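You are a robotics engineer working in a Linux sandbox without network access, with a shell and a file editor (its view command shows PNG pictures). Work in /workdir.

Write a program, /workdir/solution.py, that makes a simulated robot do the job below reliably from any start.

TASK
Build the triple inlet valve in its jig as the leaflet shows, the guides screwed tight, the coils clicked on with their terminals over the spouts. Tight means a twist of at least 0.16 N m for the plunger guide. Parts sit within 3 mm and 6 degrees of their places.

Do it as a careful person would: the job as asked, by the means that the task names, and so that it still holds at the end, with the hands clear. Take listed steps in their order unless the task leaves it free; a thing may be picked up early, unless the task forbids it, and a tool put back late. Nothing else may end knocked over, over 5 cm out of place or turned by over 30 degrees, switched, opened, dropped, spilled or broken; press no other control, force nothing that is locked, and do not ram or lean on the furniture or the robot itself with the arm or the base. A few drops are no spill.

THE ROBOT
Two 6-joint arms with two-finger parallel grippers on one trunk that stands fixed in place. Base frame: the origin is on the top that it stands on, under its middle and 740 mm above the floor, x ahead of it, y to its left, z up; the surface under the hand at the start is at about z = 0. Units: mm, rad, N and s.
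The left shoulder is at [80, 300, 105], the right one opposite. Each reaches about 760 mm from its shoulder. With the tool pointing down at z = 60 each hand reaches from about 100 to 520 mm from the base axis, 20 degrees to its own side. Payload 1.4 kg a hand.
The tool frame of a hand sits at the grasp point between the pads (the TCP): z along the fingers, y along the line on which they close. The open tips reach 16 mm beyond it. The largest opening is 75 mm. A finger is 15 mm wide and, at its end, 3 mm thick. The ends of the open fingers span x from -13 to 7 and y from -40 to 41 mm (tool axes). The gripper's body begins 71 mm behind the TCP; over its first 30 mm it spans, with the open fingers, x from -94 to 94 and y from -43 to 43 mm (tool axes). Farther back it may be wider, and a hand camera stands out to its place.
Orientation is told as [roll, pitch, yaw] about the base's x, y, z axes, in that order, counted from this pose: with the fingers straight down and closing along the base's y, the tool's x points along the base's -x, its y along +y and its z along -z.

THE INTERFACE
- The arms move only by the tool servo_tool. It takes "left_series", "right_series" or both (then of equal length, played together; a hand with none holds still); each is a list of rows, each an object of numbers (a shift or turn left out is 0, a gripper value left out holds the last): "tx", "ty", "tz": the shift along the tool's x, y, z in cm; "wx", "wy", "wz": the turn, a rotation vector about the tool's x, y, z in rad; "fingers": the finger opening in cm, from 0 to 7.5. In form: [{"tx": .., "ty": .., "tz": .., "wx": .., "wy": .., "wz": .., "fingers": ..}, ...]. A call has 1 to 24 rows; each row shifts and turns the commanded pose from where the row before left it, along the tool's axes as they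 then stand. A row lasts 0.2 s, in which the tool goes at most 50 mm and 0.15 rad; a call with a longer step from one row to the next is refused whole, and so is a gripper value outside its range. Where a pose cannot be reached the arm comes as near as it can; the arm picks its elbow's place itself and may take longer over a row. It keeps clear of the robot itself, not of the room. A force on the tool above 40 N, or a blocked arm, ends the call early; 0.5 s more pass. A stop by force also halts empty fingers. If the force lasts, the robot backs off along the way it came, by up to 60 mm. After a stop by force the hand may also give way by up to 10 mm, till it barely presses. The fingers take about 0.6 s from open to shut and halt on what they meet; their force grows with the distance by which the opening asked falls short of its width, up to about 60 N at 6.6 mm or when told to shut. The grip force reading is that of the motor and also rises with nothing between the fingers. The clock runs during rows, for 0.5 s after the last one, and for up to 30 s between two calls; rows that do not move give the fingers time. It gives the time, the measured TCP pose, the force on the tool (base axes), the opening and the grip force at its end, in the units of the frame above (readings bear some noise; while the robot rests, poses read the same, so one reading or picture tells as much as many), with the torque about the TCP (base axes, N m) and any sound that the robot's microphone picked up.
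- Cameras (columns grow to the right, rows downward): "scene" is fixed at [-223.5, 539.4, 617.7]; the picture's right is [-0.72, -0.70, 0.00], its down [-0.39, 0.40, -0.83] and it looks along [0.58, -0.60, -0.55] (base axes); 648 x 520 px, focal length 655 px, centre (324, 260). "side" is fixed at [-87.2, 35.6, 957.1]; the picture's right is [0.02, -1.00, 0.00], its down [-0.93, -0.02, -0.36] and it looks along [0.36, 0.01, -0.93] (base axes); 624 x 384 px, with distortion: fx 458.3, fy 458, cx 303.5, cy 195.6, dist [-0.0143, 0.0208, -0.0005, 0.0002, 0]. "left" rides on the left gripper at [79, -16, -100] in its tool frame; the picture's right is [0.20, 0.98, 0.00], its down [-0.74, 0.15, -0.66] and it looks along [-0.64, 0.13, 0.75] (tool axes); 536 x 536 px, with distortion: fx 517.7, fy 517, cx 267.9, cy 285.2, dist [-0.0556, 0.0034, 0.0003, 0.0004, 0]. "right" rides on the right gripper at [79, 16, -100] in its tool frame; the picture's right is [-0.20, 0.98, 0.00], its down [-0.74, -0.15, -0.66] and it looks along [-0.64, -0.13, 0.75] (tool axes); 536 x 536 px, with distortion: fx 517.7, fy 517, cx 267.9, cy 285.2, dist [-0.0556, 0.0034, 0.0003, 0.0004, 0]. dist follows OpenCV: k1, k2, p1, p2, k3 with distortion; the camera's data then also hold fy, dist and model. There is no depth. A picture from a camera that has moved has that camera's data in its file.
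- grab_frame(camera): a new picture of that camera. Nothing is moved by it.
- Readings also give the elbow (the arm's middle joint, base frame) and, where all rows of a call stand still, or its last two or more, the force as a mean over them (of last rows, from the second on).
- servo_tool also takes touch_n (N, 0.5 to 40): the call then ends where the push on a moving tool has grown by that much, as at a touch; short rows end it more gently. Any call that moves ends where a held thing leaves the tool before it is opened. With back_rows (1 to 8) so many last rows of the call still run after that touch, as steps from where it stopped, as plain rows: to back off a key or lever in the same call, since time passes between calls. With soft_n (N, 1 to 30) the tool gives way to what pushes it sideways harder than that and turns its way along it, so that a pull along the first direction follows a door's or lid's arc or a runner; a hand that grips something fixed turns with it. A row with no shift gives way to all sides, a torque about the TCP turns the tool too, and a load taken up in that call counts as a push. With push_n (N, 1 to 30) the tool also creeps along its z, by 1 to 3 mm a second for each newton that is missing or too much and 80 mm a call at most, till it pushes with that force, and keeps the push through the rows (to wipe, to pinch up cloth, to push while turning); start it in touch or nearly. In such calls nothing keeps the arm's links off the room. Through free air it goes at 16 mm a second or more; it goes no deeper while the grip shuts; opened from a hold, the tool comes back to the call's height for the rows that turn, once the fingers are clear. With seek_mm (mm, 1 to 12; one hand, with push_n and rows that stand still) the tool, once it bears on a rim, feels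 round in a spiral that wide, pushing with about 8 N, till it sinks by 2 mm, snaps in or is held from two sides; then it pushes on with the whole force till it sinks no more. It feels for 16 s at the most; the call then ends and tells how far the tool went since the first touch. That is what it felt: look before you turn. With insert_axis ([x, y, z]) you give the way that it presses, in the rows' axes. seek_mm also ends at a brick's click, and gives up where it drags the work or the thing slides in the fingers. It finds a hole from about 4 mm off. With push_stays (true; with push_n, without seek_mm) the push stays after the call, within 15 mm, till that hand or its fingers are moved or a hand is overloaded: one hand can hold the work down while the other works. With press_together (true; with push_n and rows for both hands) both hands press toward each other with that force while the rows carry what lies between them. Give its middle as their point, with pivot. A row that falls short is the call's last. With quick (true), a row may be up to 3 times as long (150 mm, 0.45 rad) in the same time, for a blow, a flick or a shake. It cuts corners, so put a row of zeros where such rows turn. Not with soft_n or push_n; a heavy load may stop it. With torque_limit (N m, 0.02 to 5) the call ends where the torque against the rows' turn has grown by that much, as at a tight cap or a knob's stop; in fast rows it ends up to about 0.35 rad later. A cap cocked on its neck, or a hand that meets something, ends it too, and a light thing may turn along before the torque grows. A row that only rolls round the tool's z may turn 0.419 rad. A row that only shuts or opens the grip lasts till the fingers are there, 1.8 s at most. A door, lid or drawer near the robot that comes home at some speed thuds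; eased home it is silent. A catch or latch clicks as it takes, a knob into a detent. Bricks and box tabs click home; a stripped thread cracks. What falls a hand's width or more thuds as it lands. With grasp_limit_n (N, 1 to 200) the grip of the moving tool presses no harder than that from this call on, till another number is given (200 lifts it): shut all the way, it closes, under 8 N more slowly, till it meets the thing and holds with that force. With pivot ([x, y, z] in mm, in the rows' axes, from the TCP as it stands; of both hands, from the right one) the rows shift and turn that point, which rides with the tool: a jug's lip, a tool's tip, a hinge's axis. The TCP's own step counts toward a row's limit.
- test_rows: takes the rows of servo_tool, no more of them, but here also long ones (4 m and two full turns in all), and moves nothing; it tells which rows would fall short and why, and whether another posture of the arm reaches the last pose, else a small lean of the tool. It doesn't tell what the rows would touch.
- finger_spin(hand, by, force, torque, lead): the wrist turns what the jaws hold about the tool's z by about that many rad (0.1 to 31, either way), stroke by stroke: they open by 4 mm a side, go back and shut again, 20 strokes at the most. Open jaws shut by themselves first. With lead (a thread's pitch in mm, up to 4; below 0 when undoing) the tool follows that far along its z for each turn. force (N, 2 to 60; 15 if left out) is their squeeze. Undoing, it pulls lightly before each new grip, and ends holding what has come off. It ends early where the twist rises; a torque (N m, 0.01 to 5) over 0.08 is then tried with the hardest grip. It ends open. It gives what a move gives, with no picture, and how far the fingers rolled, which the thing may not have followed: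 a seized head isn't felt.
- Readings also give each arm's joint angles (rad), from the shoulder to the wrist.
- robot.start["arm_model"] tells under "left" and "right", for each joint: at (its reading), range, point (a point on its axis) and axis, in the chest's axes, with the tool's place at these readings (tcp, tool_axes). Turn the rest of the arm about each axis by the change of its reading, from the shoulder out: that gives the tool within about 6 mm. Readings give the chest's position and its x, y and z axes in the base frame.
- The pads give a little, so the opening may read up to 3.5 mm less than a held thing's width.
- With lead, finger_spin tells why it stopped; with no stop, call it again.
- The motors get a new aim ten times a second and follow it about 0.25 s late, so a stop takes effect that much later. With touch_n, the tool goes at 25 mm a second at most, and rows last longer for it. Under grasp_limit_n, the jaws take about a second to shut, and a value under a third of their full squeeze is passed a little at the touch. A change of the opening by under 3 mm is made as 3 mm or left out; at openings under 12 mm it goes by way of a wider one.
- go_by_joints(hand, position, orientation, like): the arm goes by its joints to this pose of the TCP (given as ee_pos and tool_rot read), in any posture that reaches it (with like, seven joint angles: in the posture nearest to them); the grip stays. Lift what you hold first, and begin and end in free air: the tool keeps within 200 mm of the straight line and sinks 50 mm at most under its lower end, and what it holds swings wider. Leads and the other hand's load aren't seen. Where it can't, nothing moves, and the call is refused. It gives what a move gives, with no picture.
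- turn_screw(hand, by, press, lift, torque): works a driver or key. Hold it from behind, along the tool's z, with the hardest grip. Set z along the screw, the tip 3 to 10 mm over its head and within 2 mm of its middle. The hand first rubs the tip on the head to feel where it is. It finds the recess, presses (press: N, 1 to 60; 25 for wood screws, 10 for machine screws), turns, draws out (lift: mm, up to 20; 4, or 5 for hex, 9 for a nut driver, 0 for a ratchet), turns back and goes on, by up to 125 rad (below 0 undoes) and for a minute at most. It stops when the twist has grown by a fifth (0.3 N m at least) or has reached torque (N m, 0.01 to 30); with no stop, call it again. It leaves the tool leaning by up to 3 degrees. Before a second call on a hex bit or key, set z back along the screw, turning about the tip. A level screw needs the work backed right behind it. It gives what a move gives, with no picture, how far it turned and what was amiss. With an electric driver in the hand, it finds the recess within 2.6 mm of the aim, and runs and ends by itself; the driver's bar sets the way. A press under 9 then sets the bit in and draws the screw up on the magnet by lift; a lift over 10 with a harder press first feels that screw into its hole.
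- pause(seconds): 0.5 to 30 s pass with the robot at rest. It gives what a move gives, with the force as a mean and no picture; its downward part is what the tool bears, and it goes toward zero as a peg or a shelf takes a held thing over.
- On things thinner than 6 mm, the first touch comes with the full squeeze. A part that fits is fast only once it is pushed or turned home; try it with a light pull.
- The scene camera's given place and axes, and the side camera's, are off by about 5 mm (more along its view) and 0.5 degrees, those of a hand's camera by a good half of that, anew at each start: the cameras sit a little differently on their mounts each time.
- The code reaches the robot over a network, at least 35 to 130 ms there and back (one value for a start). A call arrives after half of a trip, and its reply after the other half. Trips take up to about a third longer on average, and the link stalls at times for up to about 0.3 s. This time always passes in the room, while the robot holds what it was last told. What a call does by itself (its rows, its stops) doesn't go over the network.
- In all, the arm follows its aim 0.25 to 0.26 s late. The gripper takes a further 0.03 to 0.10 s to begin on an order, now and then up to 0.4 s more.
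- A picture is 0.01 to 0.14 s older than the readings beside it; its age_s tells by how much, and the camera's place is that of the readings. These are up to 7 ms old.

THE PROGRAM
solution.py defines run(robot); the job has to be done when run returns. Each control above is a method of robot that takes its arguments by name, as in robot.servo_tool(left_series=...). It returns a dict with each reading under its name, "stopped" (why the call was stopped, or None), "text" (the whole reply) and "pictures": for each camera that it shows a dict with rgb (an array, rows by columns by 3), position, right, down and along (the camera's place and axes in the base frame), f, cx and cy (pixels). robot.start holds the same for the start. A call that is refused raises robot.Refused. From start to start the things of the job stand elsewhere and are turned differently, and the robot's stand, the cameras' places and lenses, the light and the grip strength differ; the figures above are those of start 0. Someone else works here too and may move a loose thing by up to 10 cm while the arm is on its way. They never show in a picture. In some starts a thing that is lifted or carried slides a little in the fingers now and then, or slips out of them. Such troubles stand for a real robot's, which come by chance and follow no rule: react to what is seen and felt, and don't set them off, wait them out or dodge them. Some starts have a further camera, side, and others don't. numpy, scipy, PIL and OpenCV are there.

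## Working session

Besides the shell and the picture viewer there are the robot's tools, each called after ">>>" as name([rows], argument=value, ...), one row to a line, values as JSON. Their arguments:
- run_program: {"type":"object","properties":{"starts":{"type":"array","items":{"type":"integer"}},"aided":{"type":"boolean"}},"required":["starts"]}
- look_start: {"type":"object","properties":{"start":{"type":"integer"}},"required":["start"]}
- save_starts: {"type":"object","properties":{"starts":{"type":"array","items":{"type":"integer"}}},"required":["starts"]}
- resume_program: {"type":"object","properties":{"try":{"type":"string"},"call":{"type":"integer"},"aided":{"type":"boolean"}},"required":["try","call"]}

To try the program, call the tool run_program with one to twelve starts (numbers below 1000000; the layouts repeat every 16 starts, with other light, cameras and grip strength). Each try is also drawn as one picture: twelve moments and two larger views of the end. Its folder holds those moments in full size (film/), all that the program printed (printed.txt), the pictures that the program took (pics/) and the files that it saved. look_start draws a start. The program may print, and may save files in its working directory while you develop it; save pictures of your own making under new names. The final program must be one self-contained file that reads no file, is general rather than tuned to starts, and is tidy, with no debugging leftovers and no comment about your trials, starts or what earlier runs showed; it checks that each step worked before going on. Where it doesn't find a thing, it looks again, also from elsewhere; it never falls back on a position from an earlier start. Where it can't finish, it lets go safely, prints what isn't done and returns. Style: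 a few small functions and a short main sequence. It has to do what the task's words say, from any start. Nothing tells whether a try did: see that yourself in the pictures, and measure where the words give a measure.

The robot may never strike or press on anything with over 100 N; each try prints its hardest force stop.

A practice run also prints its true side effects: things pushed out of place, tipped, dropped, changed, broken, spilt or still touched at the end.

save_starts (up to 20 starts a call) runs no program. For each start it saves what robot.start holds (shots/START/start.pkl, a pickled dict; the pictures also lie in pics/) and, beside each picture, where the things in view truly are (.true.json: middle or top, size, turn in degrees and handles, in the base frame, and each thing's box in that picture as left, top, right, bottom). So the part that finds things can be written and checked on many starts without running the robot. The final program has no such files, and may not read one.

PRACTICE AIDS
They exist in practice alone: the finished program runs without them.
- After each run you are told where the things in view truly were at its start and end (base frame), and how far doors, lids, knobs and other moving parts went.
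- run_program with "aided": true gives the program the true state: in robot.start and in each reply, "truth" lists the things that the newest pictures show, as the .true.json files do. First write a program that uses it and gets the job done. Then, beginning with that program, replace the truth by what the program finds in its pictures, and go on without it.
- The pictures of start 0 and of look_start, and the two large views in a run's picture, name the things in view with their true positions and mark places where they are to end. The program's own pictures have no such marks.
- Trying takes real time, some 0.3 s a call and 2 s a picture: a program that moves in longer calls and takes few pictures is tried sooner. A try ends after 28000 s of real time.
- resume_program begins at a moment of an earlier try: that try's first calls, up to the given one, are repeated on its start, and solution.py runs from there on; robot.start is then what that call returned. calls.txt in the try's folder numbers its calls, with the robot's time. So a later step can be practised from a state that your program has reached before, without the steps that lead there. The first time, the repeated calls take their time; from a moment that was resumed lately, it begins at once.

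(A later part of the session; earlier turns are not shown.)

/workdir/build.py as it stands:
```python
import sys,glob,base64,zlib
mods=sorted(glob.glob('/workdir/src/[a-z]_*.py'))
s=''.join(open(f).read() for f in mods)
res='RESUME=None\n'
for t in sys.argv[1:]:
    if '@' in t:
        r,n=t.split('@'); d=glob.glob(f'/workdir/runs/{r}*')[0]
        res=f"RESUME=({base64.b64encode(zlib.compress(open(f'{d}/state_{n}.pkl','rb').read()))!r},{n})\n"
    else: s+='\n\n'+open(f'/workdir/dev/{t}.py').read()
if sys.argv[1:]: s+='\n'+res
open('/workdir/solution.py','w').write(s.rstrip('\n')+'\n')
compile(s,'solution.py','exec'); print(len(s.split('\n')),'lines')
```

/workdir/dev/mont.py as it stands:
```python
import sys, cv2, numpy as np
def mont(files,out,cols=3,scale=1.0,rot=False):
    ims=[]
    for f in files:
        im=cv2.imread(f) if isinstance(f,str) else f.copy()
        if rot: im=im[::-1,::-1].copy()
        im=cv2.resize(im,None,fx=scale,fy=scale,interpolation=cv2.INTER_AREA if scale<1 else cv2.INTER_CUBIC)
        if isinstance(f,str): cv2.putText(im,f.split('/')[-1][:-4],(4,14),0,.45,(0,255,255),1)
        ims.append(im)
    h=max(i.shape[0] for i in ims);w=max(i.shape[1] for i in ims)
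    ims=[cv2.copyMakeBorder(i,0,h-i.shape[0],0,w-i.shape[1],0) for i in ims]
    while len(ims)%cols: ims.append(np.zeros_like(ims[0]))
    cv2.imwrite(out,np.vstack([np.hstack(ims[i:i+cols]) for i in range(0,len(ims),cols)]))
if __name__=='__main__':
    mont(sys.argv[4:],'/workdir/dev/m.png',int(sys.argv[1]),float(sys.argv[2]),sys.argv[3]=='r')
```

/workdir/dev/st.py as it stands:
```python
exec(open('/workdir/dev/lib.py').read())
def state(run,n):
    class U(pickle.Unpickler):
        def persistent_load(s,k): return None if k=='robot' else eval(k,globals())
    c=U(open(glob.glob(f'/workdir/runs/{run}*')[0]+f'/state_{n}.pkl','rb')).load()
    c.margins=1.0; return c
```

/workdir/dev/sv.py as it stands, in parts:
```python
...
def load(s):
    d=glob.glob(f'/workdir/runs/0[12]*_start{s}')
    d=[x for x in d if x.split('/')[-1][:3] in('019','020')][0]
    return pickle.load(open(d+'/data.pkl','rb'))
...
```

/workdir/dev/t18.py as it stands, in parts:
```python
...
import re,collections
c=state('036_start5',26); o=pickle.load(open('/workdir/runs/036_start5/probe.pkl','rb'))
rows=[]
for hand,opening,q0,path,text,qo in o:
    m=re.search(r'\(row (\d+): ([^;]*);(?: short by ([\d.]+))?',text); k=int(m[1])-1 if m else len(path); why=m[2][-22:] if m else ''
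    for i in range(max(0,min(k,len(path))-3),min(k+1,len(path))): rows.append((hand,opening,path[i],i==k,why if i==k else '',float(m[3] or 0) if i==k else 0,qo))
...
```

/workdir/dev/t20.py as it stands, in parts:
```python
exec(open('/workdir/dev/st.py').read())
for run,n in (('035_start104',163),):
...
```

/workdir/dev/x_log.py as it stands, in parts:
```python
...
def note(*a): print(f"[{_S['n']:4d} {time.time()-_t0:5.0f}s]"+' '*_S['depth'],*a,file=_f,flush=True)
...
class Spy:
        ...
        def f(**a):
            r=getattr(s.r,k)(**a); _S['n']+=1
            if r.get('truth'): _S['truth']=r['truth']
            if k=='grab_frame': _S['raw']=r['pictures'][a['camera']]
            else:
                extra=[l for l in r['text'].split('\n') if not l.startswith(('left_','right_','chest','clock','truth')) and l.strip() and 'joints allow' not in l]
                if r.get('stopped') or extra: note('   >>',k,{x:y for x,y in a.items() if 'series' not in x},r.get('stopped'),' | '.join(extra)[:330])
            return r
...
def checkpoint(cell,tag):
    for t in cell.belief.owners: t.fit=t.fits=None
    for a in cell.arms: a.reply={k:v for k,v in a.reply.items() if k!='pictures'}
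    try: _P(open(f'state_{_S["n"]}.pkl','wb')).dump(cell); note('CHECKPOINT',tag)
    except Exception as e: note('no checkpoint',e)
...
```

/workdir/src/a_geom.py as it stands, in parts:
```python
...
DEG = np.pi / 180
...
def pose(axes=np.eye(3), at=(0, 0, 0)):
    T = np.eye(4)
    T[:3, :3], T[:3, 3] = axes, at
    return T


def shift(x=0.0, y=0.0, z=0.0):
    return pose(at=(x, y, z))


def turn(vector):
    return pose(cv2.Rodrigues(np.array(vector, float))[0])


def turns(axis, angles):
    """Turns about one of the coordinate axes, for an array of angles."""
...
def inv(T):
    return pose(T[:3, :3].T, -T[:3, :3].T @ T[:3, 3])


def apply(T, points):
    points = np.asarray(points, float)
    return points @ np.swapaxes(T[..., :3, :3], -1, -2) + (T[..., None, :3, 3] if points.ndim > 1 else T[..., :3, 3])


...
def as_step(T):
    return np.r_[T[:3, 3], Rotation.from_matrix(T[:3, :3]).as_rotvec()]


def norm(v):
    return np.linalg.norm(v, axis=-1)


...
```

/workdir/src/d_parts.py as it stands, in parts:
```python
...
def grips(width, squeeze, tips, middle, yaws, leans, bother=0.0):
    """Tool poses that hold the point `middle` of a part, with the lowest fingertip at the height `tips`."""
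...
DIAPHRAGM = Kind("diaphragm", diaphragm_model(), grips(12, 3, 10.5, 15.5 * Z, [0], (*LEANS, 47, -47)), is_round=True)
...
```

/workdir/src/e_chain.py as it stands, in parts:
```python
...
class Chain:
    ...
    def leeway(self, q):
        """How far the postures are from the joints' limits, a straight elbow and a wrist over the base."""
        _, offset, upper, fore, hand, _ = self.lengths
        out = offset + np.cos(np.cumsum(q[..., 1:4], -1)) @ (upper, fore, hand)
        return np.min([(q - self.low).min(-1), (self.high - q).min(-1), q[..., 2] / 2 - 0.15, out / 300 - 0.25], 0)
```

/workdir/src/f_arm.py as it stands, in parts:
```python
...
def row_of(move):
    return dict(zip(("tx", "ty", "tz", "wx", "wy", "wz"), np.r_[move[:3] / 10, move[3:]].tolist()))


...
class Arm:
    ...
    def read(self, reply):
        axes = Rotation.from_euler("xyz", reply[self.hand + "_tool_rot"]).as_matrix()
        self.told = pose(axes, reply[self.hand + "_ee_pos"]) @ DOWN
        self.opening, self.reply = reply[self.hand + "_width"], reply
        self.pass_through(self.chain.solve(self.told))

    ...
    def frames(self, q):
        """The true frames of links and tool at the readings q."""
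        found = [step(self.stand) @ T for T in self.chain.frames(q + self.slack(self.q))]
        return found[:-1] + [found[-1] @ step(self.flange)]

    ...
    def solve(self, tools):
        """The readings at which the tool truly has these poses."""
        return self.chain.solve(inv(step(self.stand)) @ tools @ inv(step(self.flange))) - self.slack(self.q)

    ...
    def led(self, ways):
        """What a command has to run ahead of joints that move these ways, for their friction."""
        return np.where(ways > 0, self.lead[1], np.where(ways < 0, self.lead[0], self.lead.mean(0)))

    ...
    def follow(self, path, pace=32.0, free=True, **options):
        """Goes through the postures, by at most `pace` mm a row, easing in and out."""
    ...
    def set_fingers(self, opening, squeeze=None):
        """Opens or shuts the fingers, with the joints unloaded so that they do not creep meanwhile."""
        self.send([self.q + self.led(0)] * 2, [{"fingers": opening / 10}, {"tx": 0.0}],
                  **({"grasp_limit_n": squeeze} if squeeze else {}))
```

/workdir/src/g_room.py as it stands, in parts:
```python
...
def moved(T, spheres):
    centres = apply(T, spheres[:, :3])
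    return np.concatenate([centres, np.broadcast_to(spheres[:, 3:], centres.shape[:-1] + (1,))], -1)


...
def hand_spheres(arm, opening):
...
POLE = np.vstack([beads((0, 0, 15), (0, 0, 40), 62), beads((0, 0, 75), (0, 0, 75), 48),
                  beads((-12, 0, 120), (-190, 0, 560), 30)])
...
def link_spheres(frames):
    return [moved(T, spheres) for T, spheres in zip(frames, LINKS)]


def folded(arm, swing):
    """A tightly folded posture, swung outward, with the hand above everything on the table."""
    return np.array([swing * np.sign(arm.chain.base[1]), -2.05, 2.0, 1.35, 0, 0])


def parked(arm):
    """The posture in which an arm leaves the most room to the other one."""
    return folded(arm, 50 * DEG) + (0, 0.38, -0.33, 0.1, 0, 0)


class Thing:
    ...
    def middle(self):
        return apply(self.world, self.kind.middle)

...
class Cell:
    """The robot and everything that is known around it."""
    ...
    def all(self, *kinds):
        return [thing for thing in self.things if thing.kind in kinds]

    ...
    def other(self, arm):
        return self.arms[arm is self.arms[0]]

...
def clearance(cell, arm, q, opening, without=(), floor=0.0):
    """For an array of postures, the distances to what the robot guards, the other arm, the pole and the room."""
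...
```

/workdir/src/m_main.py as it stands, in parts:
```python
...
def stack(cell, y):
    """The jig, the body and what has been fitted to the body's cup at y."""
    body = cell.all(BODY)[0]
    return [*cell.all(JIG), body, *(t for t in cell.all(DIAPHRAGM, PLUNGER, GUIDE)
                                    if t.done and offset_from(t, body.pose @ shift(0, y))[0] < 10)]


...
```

```bash
cd /workdir && python3 - <<'E'
from PIL import Image
import glob
a=Image.open('shots/8/pics/000_scene.png') if glob.glob('shots/8/pics/000_scene.png') else None
print(glob.glob('shots/8/pics/*'), glob.glob('shots/72/pics/*'))
ims=[Image.open(f) for f in sorted(glob.glob('shots/8/pics/*_scene.png')+glob.glob('shots/8/pics/*_side.png')+glob.glob('shots/72/pics/*_side.png'))]
W=sum(i.width for i in ims[:2]); m=Image.new('RGB',(W,520)); x=0
for i in ims[:2]: m.paste(i,(x,0)); x+=i.width
m.save('dev/m.png')
E
```

```text
['shots/8/pics/000_scene.png', 'shots/8/pics/000_left.json', 'shots/8/pics/000_left.png', 'shots/8/pics/000_side.true.json', 'shots/8/pics/000_scene.json', 'shots/8/pics/000_scene.true.json', 'shots/8/pics/000_right.true.json', 'shots/8/pics/000_right.png', 'shots/8/pics/000_left.true.json', 'shots/8/pics/000_side.json', 'shots/8/pics/000_right.json', 'shots/8/pics/000_side.png'] ['shots/72/pics/000_scene.png', 'shots/72/pics/000_left.json', 'shots/72/pics/000_left.png', 'shots/72/pics/000_side.true.json', 'shots/72/pics/000_scene.json', 'shots/72/pics/000_scene.true.json', 'shots/72/pics/000_right.true.json', 'shots/72/pics/000_right.png', 'shots/72/pics/000_left.true.json', 'shots/72/pics/000_side.json', 'shots/72/pics/000_right.json', 'shots/72/pics/000_side.png']
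```

View /workdir/dev/m.png

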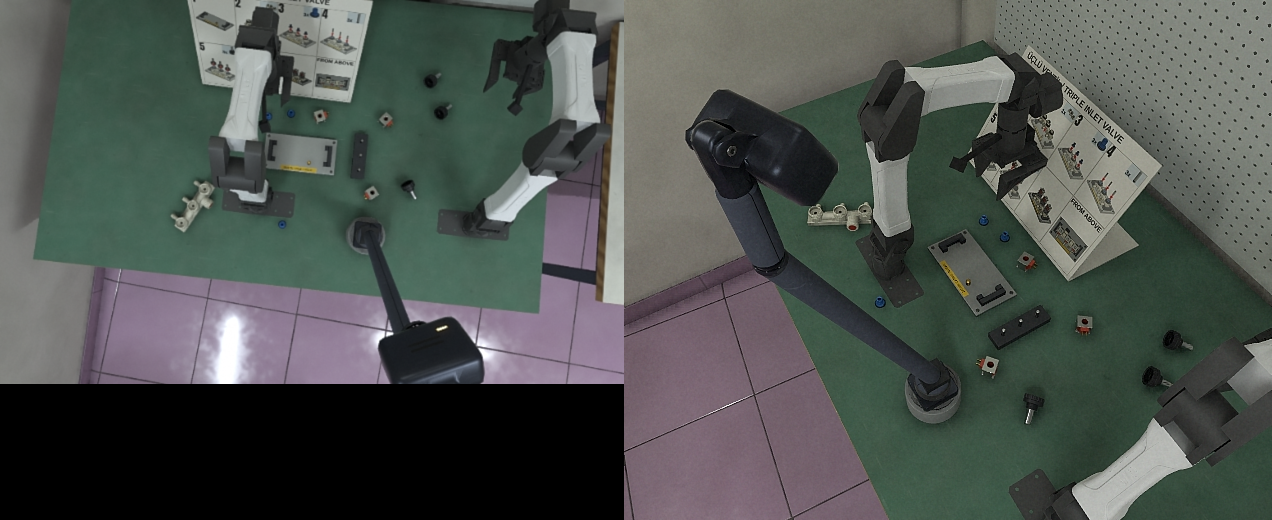

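```bash
cd /workdir && cat > dev/x_probe2.py <<'E'
def run(robot):
  try:
    cell=Cell(Spy(robot)); out=[]; cell.floor=-99
    rng=np.random.default_rng(int(abs(robot.start['left_ee_pos'][0]*10+robot.start['right_ee_pos'][2]*1000)))
    for arm in cell.arms: arm.follow([folded(arm,0)],42); arm.follow([parked(arm)],42)
    G=grips(12,3,10.5,15.5*Z,[0],range(-60,61,10))
    for arm in cell.arms:
      swing=-140 if arm.hand=='left' else -80
      arm.follow([folded(arm,0)],42); arm.follow([folded(arm,swing*DEG)],42); arm.set_fingers(20); q0=arm.q.copy(); n=0
      while n<330:
        P=np.array([5,228,0])+rng.uniform(-1,1,3)*(22,22,10)
        T=shift(*P)@turn(Z*rng.uniform(0,6.3))@G.holds[rng.integers(len(G.holds))]
        q=arm.chain.solve(T); up=arm.chain.solve(shift(z=30)@T); up2=arm.chain.solve(shift(z=90)@T)
        if min(arm.chain.leeway(q),arm.chain.leeway(up))<.02: continue
        if clearance(cell,arm,q[None],20,floor=-99)[:3].min()<-25: continue
        if arm.chain.leeway(up2)<0.0: up2=up
        path=np.vstack([np.linspace(q0,up2,14)[1:],np.linspace(up2,up,4)[1:],np.linspace(up,q,7)[1:]]); poses=[arm.command,*arm.chain.frames(path)[-1]]
        rows=[row_of(as_step(inv(a)@b)) for a,b in zip(poses,poses[1:])]
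        try: r=robot.test_rows(**{arm.hand+'_series':rows})
        except robot.Refused as e: note('refused',e); n+=1; continue
        out.append((arm.hand,20,q0,path,r['text'],cell.other(arm).q,P)); n+=1
      arm.follow([folded(arm,0)],42); arm.follow([parked(arm)],42)
    for a in cell.arms: a.reply={}
    pickle.dump(out,open('probe.pkl','wb')); checkpoint(cell,'x')
  except Exception: note(traceback.format_exc()); print('CRASH')
E
python3 build.py x_log x_probe2
```

```text
1977 lines
```

>>> run_program(starts=[8,24], aided=true)

```text
start 8: the program ran to its end; ended at 86 s after 674 calls; force stops 0; side effects: none; picture: runs/038_start8/film.png
truly, at the start (base frame, mm): valve body middle [30.0, 473.0, 17.0], turned 152.0 degrees; diaphragm middle [316.0, 237.0, 10.0], turned 172.0 degrees; diaphragm middle [5.0, 228.0, 10.0], turned 106.0 degrees; diaphragm middle [302.0, 300.0, 10.0], turned 43.0 degrees; plunger guide middle [457.0, -153.0, 14.0], turned -46.0 degrees; coil middle [113.0, -3.0, 12.0], turned -141.0 degrees; plunger guide middle [370.0, -190.0, 14.0], turned -49.0 degrees; coil middle [321.0, -31.0, 12.0], turned -39.0 degrees; plunger guide middle [134.0, -115.0, 14.0], turned -140.0 degrees; coil middle [316.0, 150.0, 12.0], turned 24.0 degrees; leaflet middle [466.0, 283.0, 133.0], turned -91.0 degrees
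truly, at the end (base frame, mm): valve body middle [30.0, 473.0, 17.0], turned 152.0 degrees; diaphragm middle [316.0, 237.0, 10.0], turned 172.0 degrees; diaphragm middle [5.0, 228.0, 10.0], turned 106.0 degrees; diaphragm middle [302.0, 300.0, 10.0], turned 43.0 degrees; plunger guide middle [457.0, -153.0, 14.0], turned -46.0 degrees; coil middle [113.0, -3.0, 12.0], turned -141.0 degrees; plunger guide middle [370.0, -190.0, 14.0], turned -49.0 degrees; coil middle [321.0, -31.0, 12.0], turned -39.0 degrees; plunger guide middle [134.0, -115.0, 14.0], turned -140.0 degrees; coil middle [316.0, 150.0, 12.0], turned 24.0 degrees; leaflet middle [466.0, 283.0, 133.0], turned -91.0 degrees

start 24: the program ran to its end; ended at 143 s after 674 calls; force stops 0; side effects: none; picture: runs/038_start24/film.png
truly, at the start (base frame, mm): valve body middle [30.0, 473.0, 17.0], turned 152.0 degrees; diaphragm middle [316.0, 237.0, 10.0], turned 172.0 degrees; diaphragm middle [5.0, 228.0, 10.0], turned 106.0 degrees; diaphragm middle [302.0, 300.0, 10.0], turned 43.0 degrees; plunger guide middle [457.0, -153.0, 14.0], turned -46.0 degrees; coil middle [113.0, -3.0, 12.0], turned -141.0 degrees; plunger guide middle [370.0, -190.0, 14.0], turned -49.0 degrees; coil middle [321.0, -31.0, 12.0], turned -39.0 degrees; plunger guide middle [134.0, -115.0, 14.0], turned -140.0 degrees; coil middle [316.0, 150.0, 12.0], turned 24.0 degrees; leaflet middle [466.0, 283.0, 133.0], turned -91.0 degrees
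truly, at the end (base frame, mm): valve body middle [30.0, 473.0, 17.0], turned 152.0 degrees; diaphragm middle [316.0, 237.0, 10.0], turned 172.0 degrees; diaphragm middle [5.0, 228.0, 10.0], turned 106.0 degrees; diaphragm middle [302.0, 300.0, 10.0], turned 43.0 degrees; plunger guide middle [457.0, -153.0, 14.0], turned -46.0 degrees; coil middle [113.0, -3.0, 12.0], turned -141.0 degrees; plunger guide middle [370.0, -190.0, 14.0], turned -49.0 degrees; coil middle [321.0, -31.0, 12.0], turned -39.0 degrees; plunger guide middle [134.0, -115.0, 14.0], turned -140.0 degrees; coil middle [316.0, 150.0, 12.0], turned 24.0 degrees; leaflet middle [466.0, 283.0, 133.0], turned -91.0 degrees
```

```bash
cd /workdir && cat > dev/t22.py <<'E'
exec(open('/workdir/dev/st.py').read())
import re,collections
import matplotlib; matplotlib.use('Agg'); import matplotlib.pyplot as plt
fig,ax=plt.subplots(2,2,figsize=(13,10))
for j,run in enumerate(('038_start8','038_start24')):
  c=state(run,[int(f.split('_')[-1][:-4]) for f in glob.glob(f'/workdir/runs/{run}/state_*')][0]); o=pickle.load(open(f'/workdir/runs/{run}/probe.pkl','rb'))
  for hand,opening,q0,path,text,qo,P in o:
    m=re.search(r'\(row (\d+): ([^;]*);(?: short by ([\d.]+))?',text); k=int(m[1])-1 if m else len(path); why=m[2][-22:] if m else ''
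    a=c.arms[hand=='right']; T=a.chain.frames(path[-1])[-1]
    spin=np.degrees(np.arctan2(T[0,1],-T[1,1]))%360
    lean=np.degrees(np.arcsin(-T[2,0]))
    col='g' if not m else ('0.7' if k<14 else 'r' if 'body' in why else 'b' if 'other' in why else 'm')
    ax[0,int(hand=='right')].plot(spin,lean+np.random.uniform(-3,3),'.',c=col)
    ax[1,int(hand=='right')].plot(P[0],P[1],'.',c=col)
  print(collections.Counter((h,(re.search(r'\(row (\d+): ([^;]*)',t) or [0,0,''])[2]) for h,_,_,_,t,_,_ in o))
plt.tight_layout(); plt.savefig('/workdir/dev/m.png',dpi=80)
E
python3 dev/t22.py
```

```text
Traceback (most recent call last):
  File "/workdir/dev/t22.py", line 3, in <module>
    import matplotlib; matplotlib.use('Agg'); import matplotlib.pyplot as plt
    ^^^^^^^^^^^^^^^^^
ModuleNotFoundError: No module named 'matplotlib'
```

View /workdir/dev/m.png

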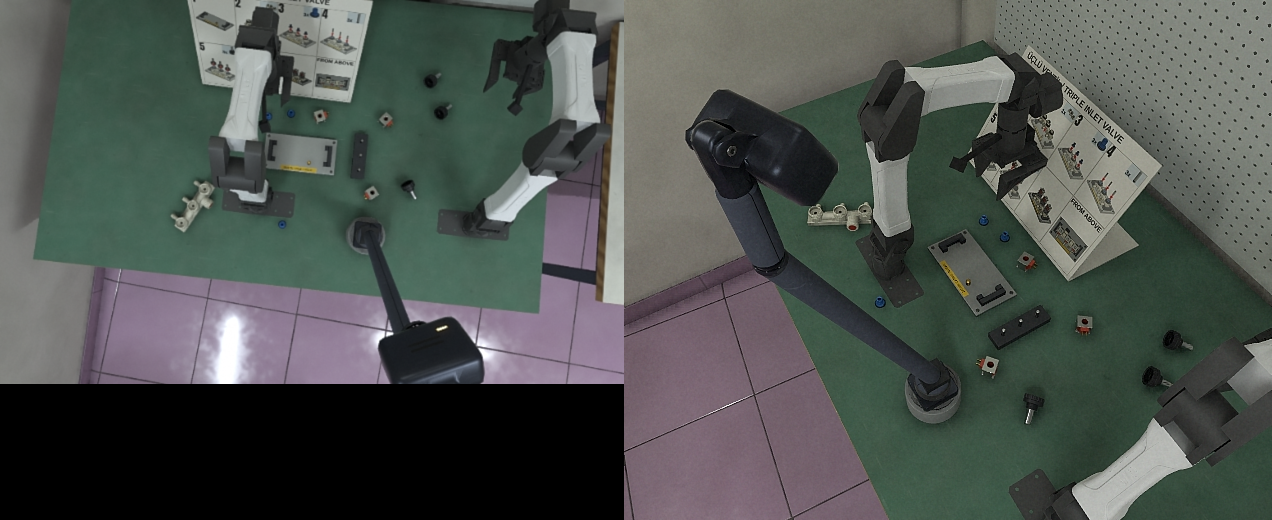

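```bash
cd /workdir && cat > dev/t22.py <<'E'
exec(open('/workdir/dev/st.py').read())
import re,collections
im=np.full((900,1200,3),255,np.uint8)
def dot(i,j,u,v,col): cv2.circle(im,(int(j*600+20+u*560),int(i*450+430-v*410)),3,col,-1)
for j in (0,1):
  for s in range(0,361,45): cv2.putText(im,str(s),(int(j*600+10+s/360*560),446),0,.4,(0,0,0))
  for s in range(-60,61,20): cv2.putText(im,str(s),(j*600,int(434-(s+65)/130*410)),0,.4,(0,0,0))
for j,run in enumerate(('038_start8','038_start24')):
  c=state(run,[int(f.split('_')[-1][:-4]) for f in glob.glob(f'/workdir/runs/{run}/state_*')][0]); o=pickle.load(open(f'/workdir/runs/{run}/probe.pkl','rb'))
  for hand,opening,q0,path,text,qo,P in o:
    m=re.search(r'\(row (\d+): ([^;]*);(?: short by ([\d.]+))?',text); k=int(m[1])-1 if m else len(path); why=m[2][-22:] if m else ''
    a=c.arms[hand=='right']; T=a.chain.frames(path[-1])[-1]
    spin=np.degrees(np.arctan2(-T[0,1],T[1,1]))%360
    lean=np.degrees(np.arcsin(-T[2,0]))
    col=(0,170,0) if not m else ((190,190,190) if k<12 else (0,0,255) if 'body' in why else (255,0,0) if 'other' in why else (255,0,255))
    dot(0,int(hand=='right'),spin/360,(lean+np.random.uniform(-3,3)+65)/130,col)
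    dot(1,int(hand=='right'),(P[0]+17)/44,(P[1]-206)/44,col)
  print(collections.Counter((h,(re.search(r'\(row (\d+): ([^;]*)',t) or [0,0,''])[2]) for h,_,_,_,t,_,_ in o))
cv2.imwrite('/workdir/dev/m.png',im)
E
python3 dev/t22.py
```

```text
Counter({('left', "the arm would meet the robot's body"): 280, ('right', "the arm would meet the robot's body"): 243, ('right', 'the arm would meet the other arm'): 74, ('left', ''): 50, ('right', ''): 13})
Counter({('left', "the arm would meet the robot's body"): 295, ('right', "the arm would meet the robot's body"): 235, ('right', 'the arm would meet the other arm'): 80, ('left', ''): 35, ('right', ''): 15})
```

View /workdir/dev/m.png

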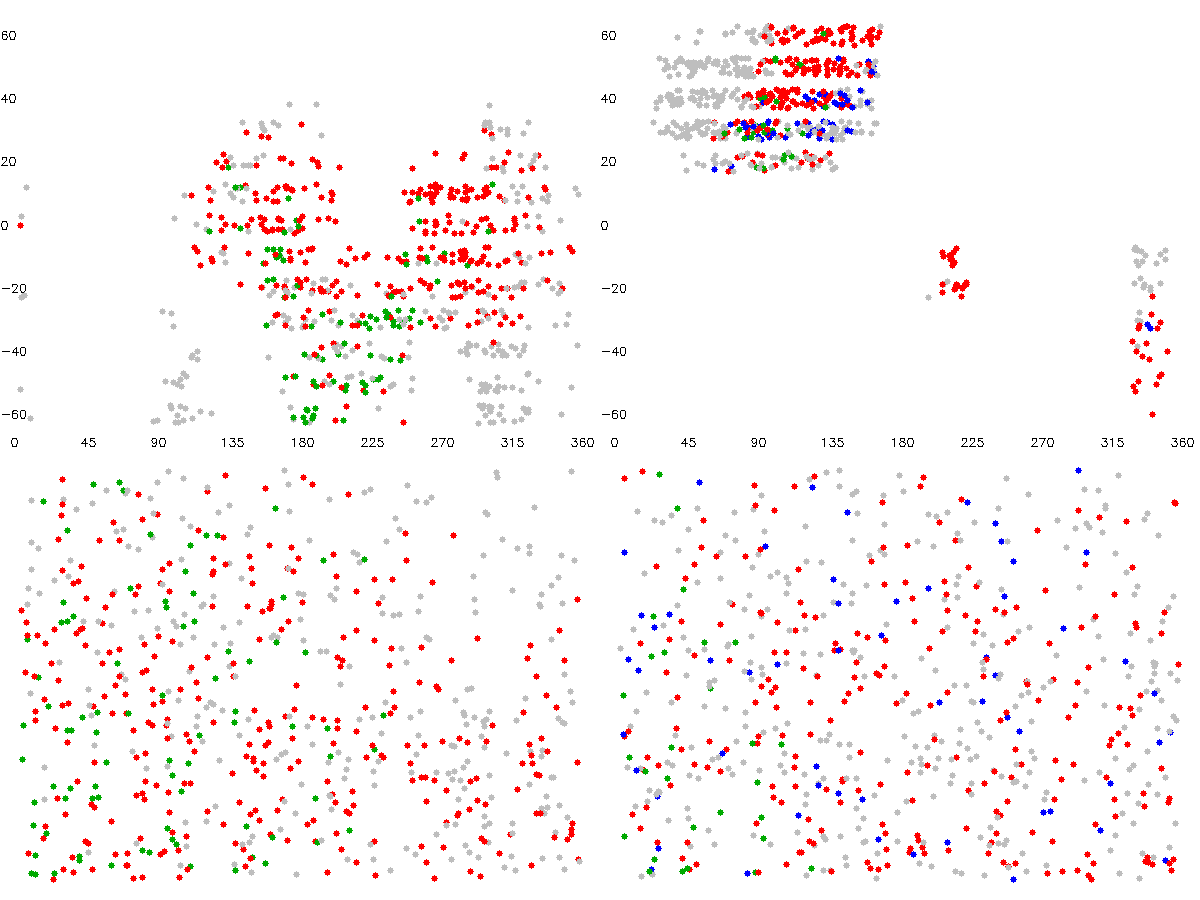

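```bash
cd /workdir && cat > dev/t23.py <<'E'
exec(open('/workdir/dev/st.py').read())
import re,collections
rows=[]
for run in ('038_start8','038_start24','036_start5'):
  c=state(run,[int(f.split('_')[-1][:-4]) for f in glob.glob(f'/workdir/runs/{run}/state_*')][0]); o=pickle.load(open(f'/workdir/runs/{run}/probe.pkl','rb'))
  for hand,opening,q0,path,text,qo,*P in o:
    m=re.search(r'\(row (\d+): ([^;]*);(?: short by ([\d.]+))?',text); k=int(m[1])-1 if m else len(path); why=m[2][-22:] if m else ''
    a=c.arms[hand=='right']; b=c.other(a)
    for i in range(max(0,min(k,len(path))-2),min(k+1,len(path))):
        rows.append(dict(run=run,hand=hand,opening=opening,q=path[i],bad=i==k,why=why if i==k else '',short=float(m[3] or 0) if i==k else 0,qo=qo,i=i,fr=np.array(a.chain.frames(path[i])),fo=np.array(b.chain.frames(qo)),cam=a.mount[:3,3],
           step=norm((a.chain.frames(path[i])[-1]-a.chain.frames(path[i-1] if i else q0)[-1])[:3,3])))
  print([a.chain.base for a in c.arms],c.arms[0].chain.lengths,c.arms[0].chain.low,c.arms[0].chain.high)
pickle.dump(rows,open('/workdir/dev/probe_rows.pkl','wb'))
im=np.full((900,1200,3),255,np.uint8)
for r in rows:
    if r['opening']!=20 or 'other' in r['why']: continue
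    p=apply(r['fr'][-1],(0,0,16)); col=(0,0,255) if r['bad'] else (0,170,0)
    if 200<p[1]<260 and (r['step']<8 or not r['bad']): cv2.circle(im,(int(300+p[0]*5+600*(r['hand']=='right')),int(850-p[2]*5)),2,col,-1)
for o in (0,600):
  for x in range(-40,61,20): cv2.putText(im,str(x),(300+o+x*5-8,880),0,.45,(0,0,0))
  for z in range(0,161,20): cv2.putText(im,str(z),(o,850-z*5),0,.45,(0,0,0))
cv2.imwrite('/workdir/dev/m.png',im)
E
python3 dev/t23.py
```

```text
[array([ 59.9, 300.1, 105. ]), array([  59.9, -299.9,  105. ])] [  0.    20.   264.08 252.25  74.05   0.  ] [-3.02 -3.11 -0.21 -1.3  -1.54 -2.06] [2.58 0.49 2.81 1.78 1.54 2.06]
[array([ 60.1, 300. , 105. ]), array([  60.1, -300. ,  105. ])] [  0.    20.   264.08 252.25  74.05   0.  ] [-3.02 -3.11 -0.21 -1.3  -1.54 -2.06] [2.58 0.49 2.81 1.78 1.54 2.06]
[array([ 60. , 299.8, 104.9]), array([  60. , -300.2,  104.9])] [  0.    20.   264.01 252.17  73.91   0.  ] [-3.02 -3.11 -0.21 -1.3  -1.54 -2.06] [2.58 0.49 2.81 1.78 1.54 2.06]
```

View /workdir/dev/m.png

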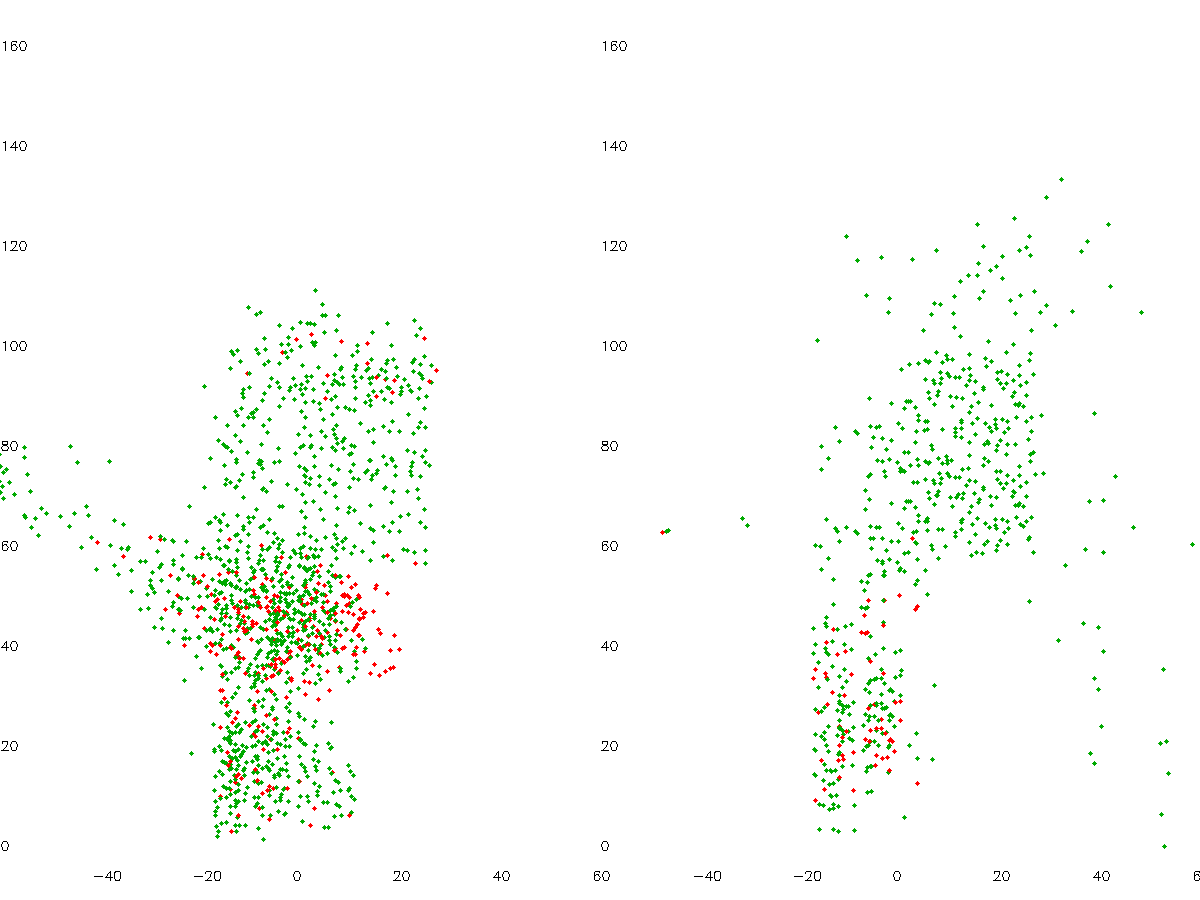

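```bash
cd /workdir && cat > dev/t24.py <<'E'
exec(open('/workdir/dev/st.py').read())
from scipy.optimize import minimize
rows=pickle.load(open('/workdir/dev/probe_rows.pkl','rb'))
c=state('036_start5',26)
rows=[r for r in rows if 'other' not in r['why']]
HS={(h,o):hand_spheres(c.arms[h=='right'],o) for h in('left','right') for o in (20,75)}
H=np.array([moved(r['fr'][-1],HS[r['hand'],r['opening']]) for r in rows]); bad=np.array([r['bad'] for r in rows]); base=HS['left',20]
grp=np.where(base[:,3]==31,0,np.where(base[:,3]==13,1,np.where(base[:,3]==17,1,np.where(base[:,3]==14,2,3+np.searchsorted([-60,-30,-5],base[:,2])))))
names='motor cam rail f66 f42 f24 tip'.split()
L=[np.array([link_spheres(r['fr'])[i] for r in rows]) for i in range(5)]
g=gaps_between
pole=g(np.concatenate([H,*L[1:]],1),POLE); own0=g(H,L[0]); own1=g(H,L[1])
def boxgap(S,hx,hy,top,cx=60):
    d=np.stack([abs(S[...,0]-cx)-hx,abs(abs(S[...,1])-300)-hy,S[...,2]-top],-1)
    return norm(d.clip(0))+d.max(-1).clip(max=0)-S[...,3]
short=np.array([r['short'] for r in rows]); stepl=np.array([r['step'] for r in rows])
print(len(rows),bad.sum())
sel=(pole>22)
print('used',sel.sum(),(bad&sel).sum())
def gaps(p):
    f=(boxgap(H[sel],*p[:3])-p[3:10][grp]).min(1)
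    return np.minimum(f,np.minimum(own0[sel]-p[10],own1[sel]-p[11]))
def loss(p,s=2.):
    z=gaps(p)/s; pr=1/(1+np.exp(z.clip(-30,30))); pr=.01+.98*pr
    return -np.sum(np.log(np.where(bad[sel],pr,1-pr)))+((p[3:10]-p[3:10].mean())**2).sum()/400
p=np.array([36,100,67]+[5]*7+[0,0],float)
for s in (6,3,1.5):
    p=minimize(loss,p,args=(s,),method='Powell',options=dict(xtol=.05,ftol=1e-3,maxiter=6)).x; G=gaps(p)
    print(s,p.round(1),round(loss(p,s)),'bad>0',(bad[sel]&(G>0)).sum(),'bad>5',(bad[sel]&(G>5)).sum(),'good<0',(~bad[sel]&(G<0)).sum(),'good<-5',(~bad[sel]&(G<-5)).sum())
E
time python3 dev/t24.py
```

```text
5321 1385
used 3488 830
6 [30.3 92.2 48.2 10.3  8.7 10.9 16.   9.9 10.2  9.9  0.5 -4.6] 1084 bad>0 402 bad>5 98 good<0 58 good<-5 3
3 [31.2 92.6 49.1 10.7  8.1 11.  16.4 11.  10.1 10.   2.9 -2.4] 924 bad>0 274 bad>5 35 good<0 146 good<-5 8
1.5 [32.  89.8 49.1 12.   9.6 11.8 17.3 12.  10.6 10.   3.8 -1.7] 940 bad>0 232 bad>5 29 good<0 178 good<-5 13
real	0m14.082s
user	0m13.910s
sys	0m0.329s
```

```bash
cd /workdir && cat > dev/t25.py <<'E'
src=open('/workdir/dev/t24.py').read(); exec(src[:src.index('def gaps(p)')])
FR=np.array([r['fr'][-1] for r in rows])[sel]; OP=np.array([r['opening'] for r in rows])[sel]; B=bad[sel]
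isf=grp>=3; Hb=H[sel][:,~isf]; gb=grp[~isf]; o0,o1=own0[sel],own1[sel]
def tent(S,p):
    d=np.stack([abs(S[...,0]-60)-p[0],abs(abs(S[...,1])-300)-p[1],(S[...,2]-p[2]+p[3]*(abs(abs(S[...,1])-300)-70).clip(-40))/np.hypot(1,p[3])],-1)
    return norm(d.clip(0))+d.max(-1).clip(max=0)-S[...,3]
def fing(p):
    P=p.reshape(-1,3); E=[(i,i+2) for i in range(len(P)-2)]+[(i,i+1) for i in range(0,len(P),2)]
    pts=np.vstack([np.linspace(P[a],P[b],5) for a,b in E])
    both=np.concatenate([(pts[None]+OP[:,None,None]*np.array([0,.5,0]))*(1,s,1) for s in(1,-1)],1)
    W=np.einsum('nab,nkb->nka',FR[:,:3,:3],both)+FR[:,None,:3,3]
    return np.concatenate([W,0*W[...,:1]],-1)
def gaps(p):
    f=np.minimum((tent(Hb,p)-p[4:7][gb]).min(1),(tent(fing(p[10:]),p)-p[9]).min(1))
    return np.minimum(f,np.minimum(o0-p[7],o1-p[8]))
p0=np.array([36,100,57,0, 5,5,5, 3,-2, 5, 7.3,2.85,16,-4.65,2.85,16, 7.55,7.4,-11,-28,3,-11, 8,30,-68,-94,12,-68],float)
def loss(p,s):
    z=gaps(p)/s; pr=1/(1+np.exp(z.clip(-30,30))); pr=.005+.99*pr
    return -np.sum(np.log(np.where(B,pr,1-pr)))+(((p-p0)**2)/200).sum()
p=p0.copy()
for s in (4,2,1):
    p=minimize(loss,p,args=(s,),method='L-BFGS-B',options=dict(eps=1e-2,maxiter=45)).x; G=gaps(p)
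    print(s,p[:10].round(2),p[10:].reshape(-1,3).round().tolist(),round(loss(p,s)),'bad>0',(B&(G>0)).sum(),'bad>5',(B&(G>5)).sum(),'good<0',(~B&(G<0)).sum(),'good<-5',(~B&(G<-5)).sum())
pickle.dump(p,open('/workdir/dev/guard_p.pkl','wb'))
E
time python3 dev/t25.py
```

```text
5321 1385
used 3488 830
4 [31.63 96.19 48.2   0.05  5.    4.08  5.25  2.23 -3.02 13.5 ] [[4.0, 2.0, 11.0], [-3.0, -2.0, 16.0], [9.0, 1.0, -14.0], [-24.0, 2.0, -4.0], [9.0, 27.0, -70.0], [-95.0, 15.0, -64.0]] 952 bad>0 302 bad>5 55 good<0 115 good<-5 6
2 [31.46 94.65 48.05  0.06  5.    5.39  5.24  3.51 -1.64 15.19] [[3.0, 1.0, 11.0], [-2.0, -2.0, 15.0], [6.0, 3.0, -14.0], [-22.0, 2.0, -4.0], [8.0, 30.0, -70.0], [-95.0, 18.0, -64.0]] 890 bad>0 237 bad>5 26 good<0 174 good<-5 13
1 [31.46 94.65 48.05  0.06  5.    5.39  5.24  3.51 -1.64 15.19] [[3.0, 1.0, 11.0], [-2.0, -2.0, 15.0], [6.0, 3.0, -14.0], [-22.0, 2.0, -4.0], [8.0, 30.0, -70.0], [-95.0, 18.0, -64.0]] 1079 bad>0 237 bad>5 26 good<0 174 good<-5 13
real	4m15.101s
user	4m22.929s
sys	0m0.392s
```

```bash
cd /workdir && for s in 8 24 40 56 72 88 104 120 136 152 168; do for d in runs/*_start$s; do n=$(ls $d | grep state_ | sed 's/state_//;s/.pkl//' | sort -n | tr '\n' ' '); [ -n "$n" ] && echo $d $n | cut -c1-80; done; done; cat dev/lib.py; cat dev/x_ck.py 2>/dev/null | head; sed -n 80,100p dev/x_log.py
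```

```text
runs/021_start8 49 95
runs/038_start8 14
runs/038_start24 14
runs/025_start40 48 109 138
runs/027_start56 51 106 134 158
runs/031_start88 48 106 131 158 217 259 288 335 463 528 609 669 774 842 891 925
runs/034_start104 53
runs/035_start104 53 109 135 163
runs/037_start120 58 130 160 190
runs/037_start136 62 137 563
runs/037_start152 61 119 146 178 486 513 540 570 651 718 790 853 931 995 1039 10
runs/037_start168 57 115 146 176
import pickle,glob,sys,json,time
for _f in sorted(glob.glob('/workdir/src/[a-z]_*.py')): exec(compile(open(_f).read(),_f,'exec'))
sys.path.insert(0,'/workdir/dev')
from mont import mont
np.set_printoptions(suppress=True,precision=2,linewidth=170)
def draw(view,parts,T,screens=(),zoom=2,crop=True,size=530,label=''):
    P,px,n,J=view.outline(parts,T,screens,gap=3)
    im=np.uint8(255*(view.rgb[:,:,::-1]/255).clip(0,1)**.7)
    if crop and len(px):
        lo,hi=px.min(0)-15,px.max(0)+15; c=(lo+hi)/2; w=max(hi-lo)
    else: c=np.array(im.shape[1::-1])/2; w=max(im.shape)
    s=size/w; M=np.array([[-s,0,size/2+s*c[0]],[0,-s,size/2+s*c[1]]])
    im=cv2.warpAffine(im,M,(size,size),flags=cv2.INTER_CUBIC)
    for p in px@M[:,:2].T+M[:,2]: cv2.circle(im,tuple(np.int32(p*16)),14,(255,0,255),-1,cv2.LINE_AA,4)
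    cv2.putText(im,label,(4,16),0,.55,(0,255,255),1)
    return im
def tool(r,h): return pose(Rotation.from_euler('xyz',r[h+'_tool_rot']).as_matrix(),r[h+'_ee_pos'])@DOWN
def bundle(build,params,items,free,rounds=(3,2,1.5,1,1,1,1),sig=2.0):
    """items: dict(view,T,prior,cov,screens)"""
    p0=dict(params)
    for width in rounds:
        parts=build(params); alts=[build({**params,k:params[k]+1e-4}) for k in free]
        n=len(free); H=np.eye(n)/sig**2; g=np.array([(p0[k]-params[k]) for k in free])/sig**2; keep=[]; sc=[]
        for it in items:
            v,T=it['view'],it['T']; eye=inv(T)[:3,3]; gap=4*np.linalg.norm(eye)/v.K[0,0]
            P,W,sh=visible_edges(parts,eye,gap,placed(inv(T),it.get('screens',())))
            sh=sh[v.shows(v.project(apply(T,P[sh])))]
            px,nr,J=v.linearise(P[sh],W[sh],T)
            S=[]
            for a in alts:
                Q=np.vstack([apply(at,E[0]) for s,at in a for E in s.edges(apply(inv(at),eye),gap)])
                d=np.sum((Q[sh]-P[sh])*J[:,:3],1)/1e-4 if Q.shape==P.shape else np.zeros(len(sh))
                S.append(np.where(abs(d)<50,d,0))
            S=np.array(S).T
            o,s=v.edge_peaks(px,nr,int(3*width+2)); t,w=match(o,s,np.zeros(len(px)),width)
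            it['score']=np.mean((s*np.exp(-.5*o**2)).max(1)); sc.append(it['score'])
            w=w/(2*width)**2; known=np.linalg.inv(it['cov']); off=as_step(inv(it['prior'])@T)
            A=(J.T*w)@J+known; B=(J.T*w)@S; a=(J.T*w)@t-known@off; Ai=np.linalg.inv(A)
            H+=(S.T*w)@S-B.T@Ai@B; g+=(S.T*w)@t-B.T@Ai@a; keep.append((Ai,B,a))
        d=np.linalg.solve(H,g)
        for k,x in zip(free,d): params[k]+=x
        for it,(Ai,B,a) in zip(items,keep): it['T']=it['T']@step(Ai@(a-B@d))
    sd=np.sqrt(np.diag(np.linalg.inv(H)))
    print('score',np.mean(sc).round(3),' '.join(f'{k}={params[k]:.2f}({s:.2f})' for k,s in zip(free,sd)))
    return params
def finger_mask(view):
    g=view.rgb; m=(g.max(2)<115)&(g[...,1]-g[...,0]<14)
    return m
def loadpic(run,n):
    e=pickle.load(open(glob.glob(f'/workdir/runs/{run}*')[0]+f'/o/{n:04d}.pkl','rb')); e['pic']['rgb']=cv2.imdecode(e['pic']['rgb'],1); e['view']=View(e['pic']); e['view'].screened[465:]=1; return e
    def persistent_id(s,o): return 'robot' if isinstance(o,Spy) else _names.get(id(o))
def checkpoint(cell,tag):
    for t in cell.belief.owners: t.fit=t.fits=None
    for a in cell.arms: a.reply={k:v for k,v in a.reply.items() if k!='pictures'}
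    try: _P(open(f'state_{_S["n"]}.pkl','wb')).dump(cell); note('CHECKPOINT',tag)
    except Exception as e: note('no checkpoint',e)
def restore(robot,text,n):
    spy=Spy(robot); _S['n']=n
    class U(pickle.Unpickler):
        def persistent_load(s,k): return spy if k=='robot' else eval(k,globals())
    return U(io.BytesIO(zlib.decompress(base64.b64decode(text)))).load()
```

```bash
cd /workdir && cat > dev/t26.py <<'E'
exec(open('/workdir/dev/st.py').read())
def boxgap(S):
    d=np.stack([abs(S[...,0]-60)-36,abs(abs(S[...,1])-300)-100,S[...,2]-53],-1)
    return (norm(d.clip(0))+d.max(-1).clip(max=0)-S[...,3]).min(-1)
g=gaps_between
for run,n in (('025_start40',138),('027_start56',158),('031_start88',158),('035_start104',163),('037_start120',190),('037_start152',178),('037_start168',176)):
  try: c=state(run,n)
  except Exception as e: print(run,e); continue
  t=min(c.all(DIAPHRAGM),key=lambda t:norm(t.middle-(5,228,10))); print(run,t.middle.round())
  for a in c.arms:
    o=c.other(a); fo=o.chain.frames(parked(o)); O=np.vstack(link_spheres(fo))
    res=[]
    for lean in range(-65,66,5):
      for sh in (0,3.5,-3.5):
        hold=shift(sh)@grips(12,3,10.5,15.5*Z,[0],[lean]).holds[0]
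        T=t.pose@turns(Z,np.radians(np.arange(0,360,7.5)))@hold
        q=a.solve(T); up=a.solve(shift(z=28)@T); ok=np.minimum(a.chain.leeway(q),a.chain.leeway(up))>.03
        for i in np.flatnonzero(ok):
            Q=np.array([q[i]+a.led(q[i]-up[i]),up[i],q[i]]); fr=a.chain.frames(Q); H=moved(fr[-1],hand_spheres(a,20)); L=link_spheres(fr)
            fg,own0,own1=boxgap(H).min()-6,g(H,L[0]).min()-3,g(H,L[1]).min()+2
            oth=g(np.concatenate([H,*L[1:]],1),O).min()-3; pole=g(np.concatenate([H,*L[1:]],1),POLE).min()-5
            res.append((min(fg,own0,own1,oth,pole),lean,sh,i*7.5,fg,own0,own1,oth,pole,*(a.chain.frames(q[i])[-1]-T[i])[:3,3]))
    R=np.array(res)
    for name,m in (('usual',(R[:,2]==0)&(abs(R[:,1])<=47)),('any',R[:,2]<99)):
        print('  ',a.hand,name,(R[m,0]>0).sum(),R[m][np.argmax(R[m,0])].round().astype(int).tolist())
E
time python3 dev/t26.py
```

```text
025_start40 [  1. 231.  10.]
   left usual 1 [0, 45, 0, 180, 1, 18, 0, 448, 130, 10, -5, 5]
   left any 50 [6, 60, 4, 188, 7, 23, 6, 438, 121, 9, -5, 6]
   right usual 5 [2, -35, 0, 45, 2, 389, 236, 26, 2, 0, 7, 18]
   right any 15 [3, -35, -4, 52, 3, 371, 247, 27, 3, 1, 7, 18]
027_start56 [  5. 230.  10.]
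   left usual 3 [1, 45, 0, 188, 1, 17, 1, 437, 121, 5, -1, 5]
   left any 53 [8, 60, 4, 188, 8, 23, 8, 439, 122, 4, -2, 6]
   right usual 13 [2, -35, 0, 52, 2, 377, 248, 26, 4, -5, 7, 13]
   right any 33 [4, -30, -4, 45, 4, 392, 228, 22, 7, -5, 7, 13]
031_start88 [  3. 231.  10.]
   left usual 6 [3, 45, 0, 180, 3, 18, 7, 449, 132, 7, -3, 6]
   left any 72 [11, 65, 4, 172, 11, 23, 11, 465, 144, 5, -3, 6]
   right usual 9 [2, -35, 0, 52, 2, 370, 246, 25, 4, -2, 7, 15]
   right any 26 [3, -30, -4, 45, 3, 386, 224, 21, 5, -2, 7, 14]
035_start104 [  1. 232.  10.]
   left usual 5 [1, 45, 0, 188, 1, 20, 2, 436, 120, 7, -5, 5]
   left any 68 [8, 60, 4, 188, 8, 25, 10, 438, 121, 6, -6, 6]
   right usual 10 [2, -35, 0, 45, 2, 389, 236, 27, 3, -1, 6, 18]
   right any 30 [4, -35, -4, 52, 4, 372, 247, 28, 4, 0, 6, 18]
037_start120 [  4. 230.  10.]
   left usual 7 [2, 45, 0, 188, 2, 20, 2, 437, 120, 5, -3, 5]
   left any 69 [9, 60, 4, 188, 10, 25, 9, 438, 121, 3, -4, 6]
   right usual 10 [3, -35, 0, 45, 3, 392, 236, 28, 3, -4, 8, 17]
   right any 29 [3, -35, -4, 52, 4, 375, 247, 29, 3, -3, 8, 17]
037_start152 [  6. 227.  10.]
   left usual 2 [1, 45, 0, 165, 1, 19, 1, 464, 145, 2, 0, 5]
   left any 63 [6, 60, 4, 188, 10, 24, 6, 440, 122, 0, 0, 6]
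   right usual 16 [3, -30, 0, 45, 3, 390, 226, 20, 7, -8, 9, 14]
   right any 49 [6, -30, -4, 45, 6, 389, 227, 23, 7, -8, 9, 15]
037_start168 [  2. 233.  10.]
   left usual 3 [2, 45, 0, 180, 2, 17, 2, 450, 132, 8, -4, 5]
   left any 56 [8, 65, 0, 180, 8, 21, 8, 453, 135, 6, -5, 6]
   right usual 7 [1, -35, 0, 52, 1, 374, 246, 25, 4, -1, 5, 13]
   right any 21 [3, -30, -4, 45, 3, 390, 225, 22, 5, -1, 5, 13]
real	0m15.280s
user	0m15.408s
sys	0m0.020s
```

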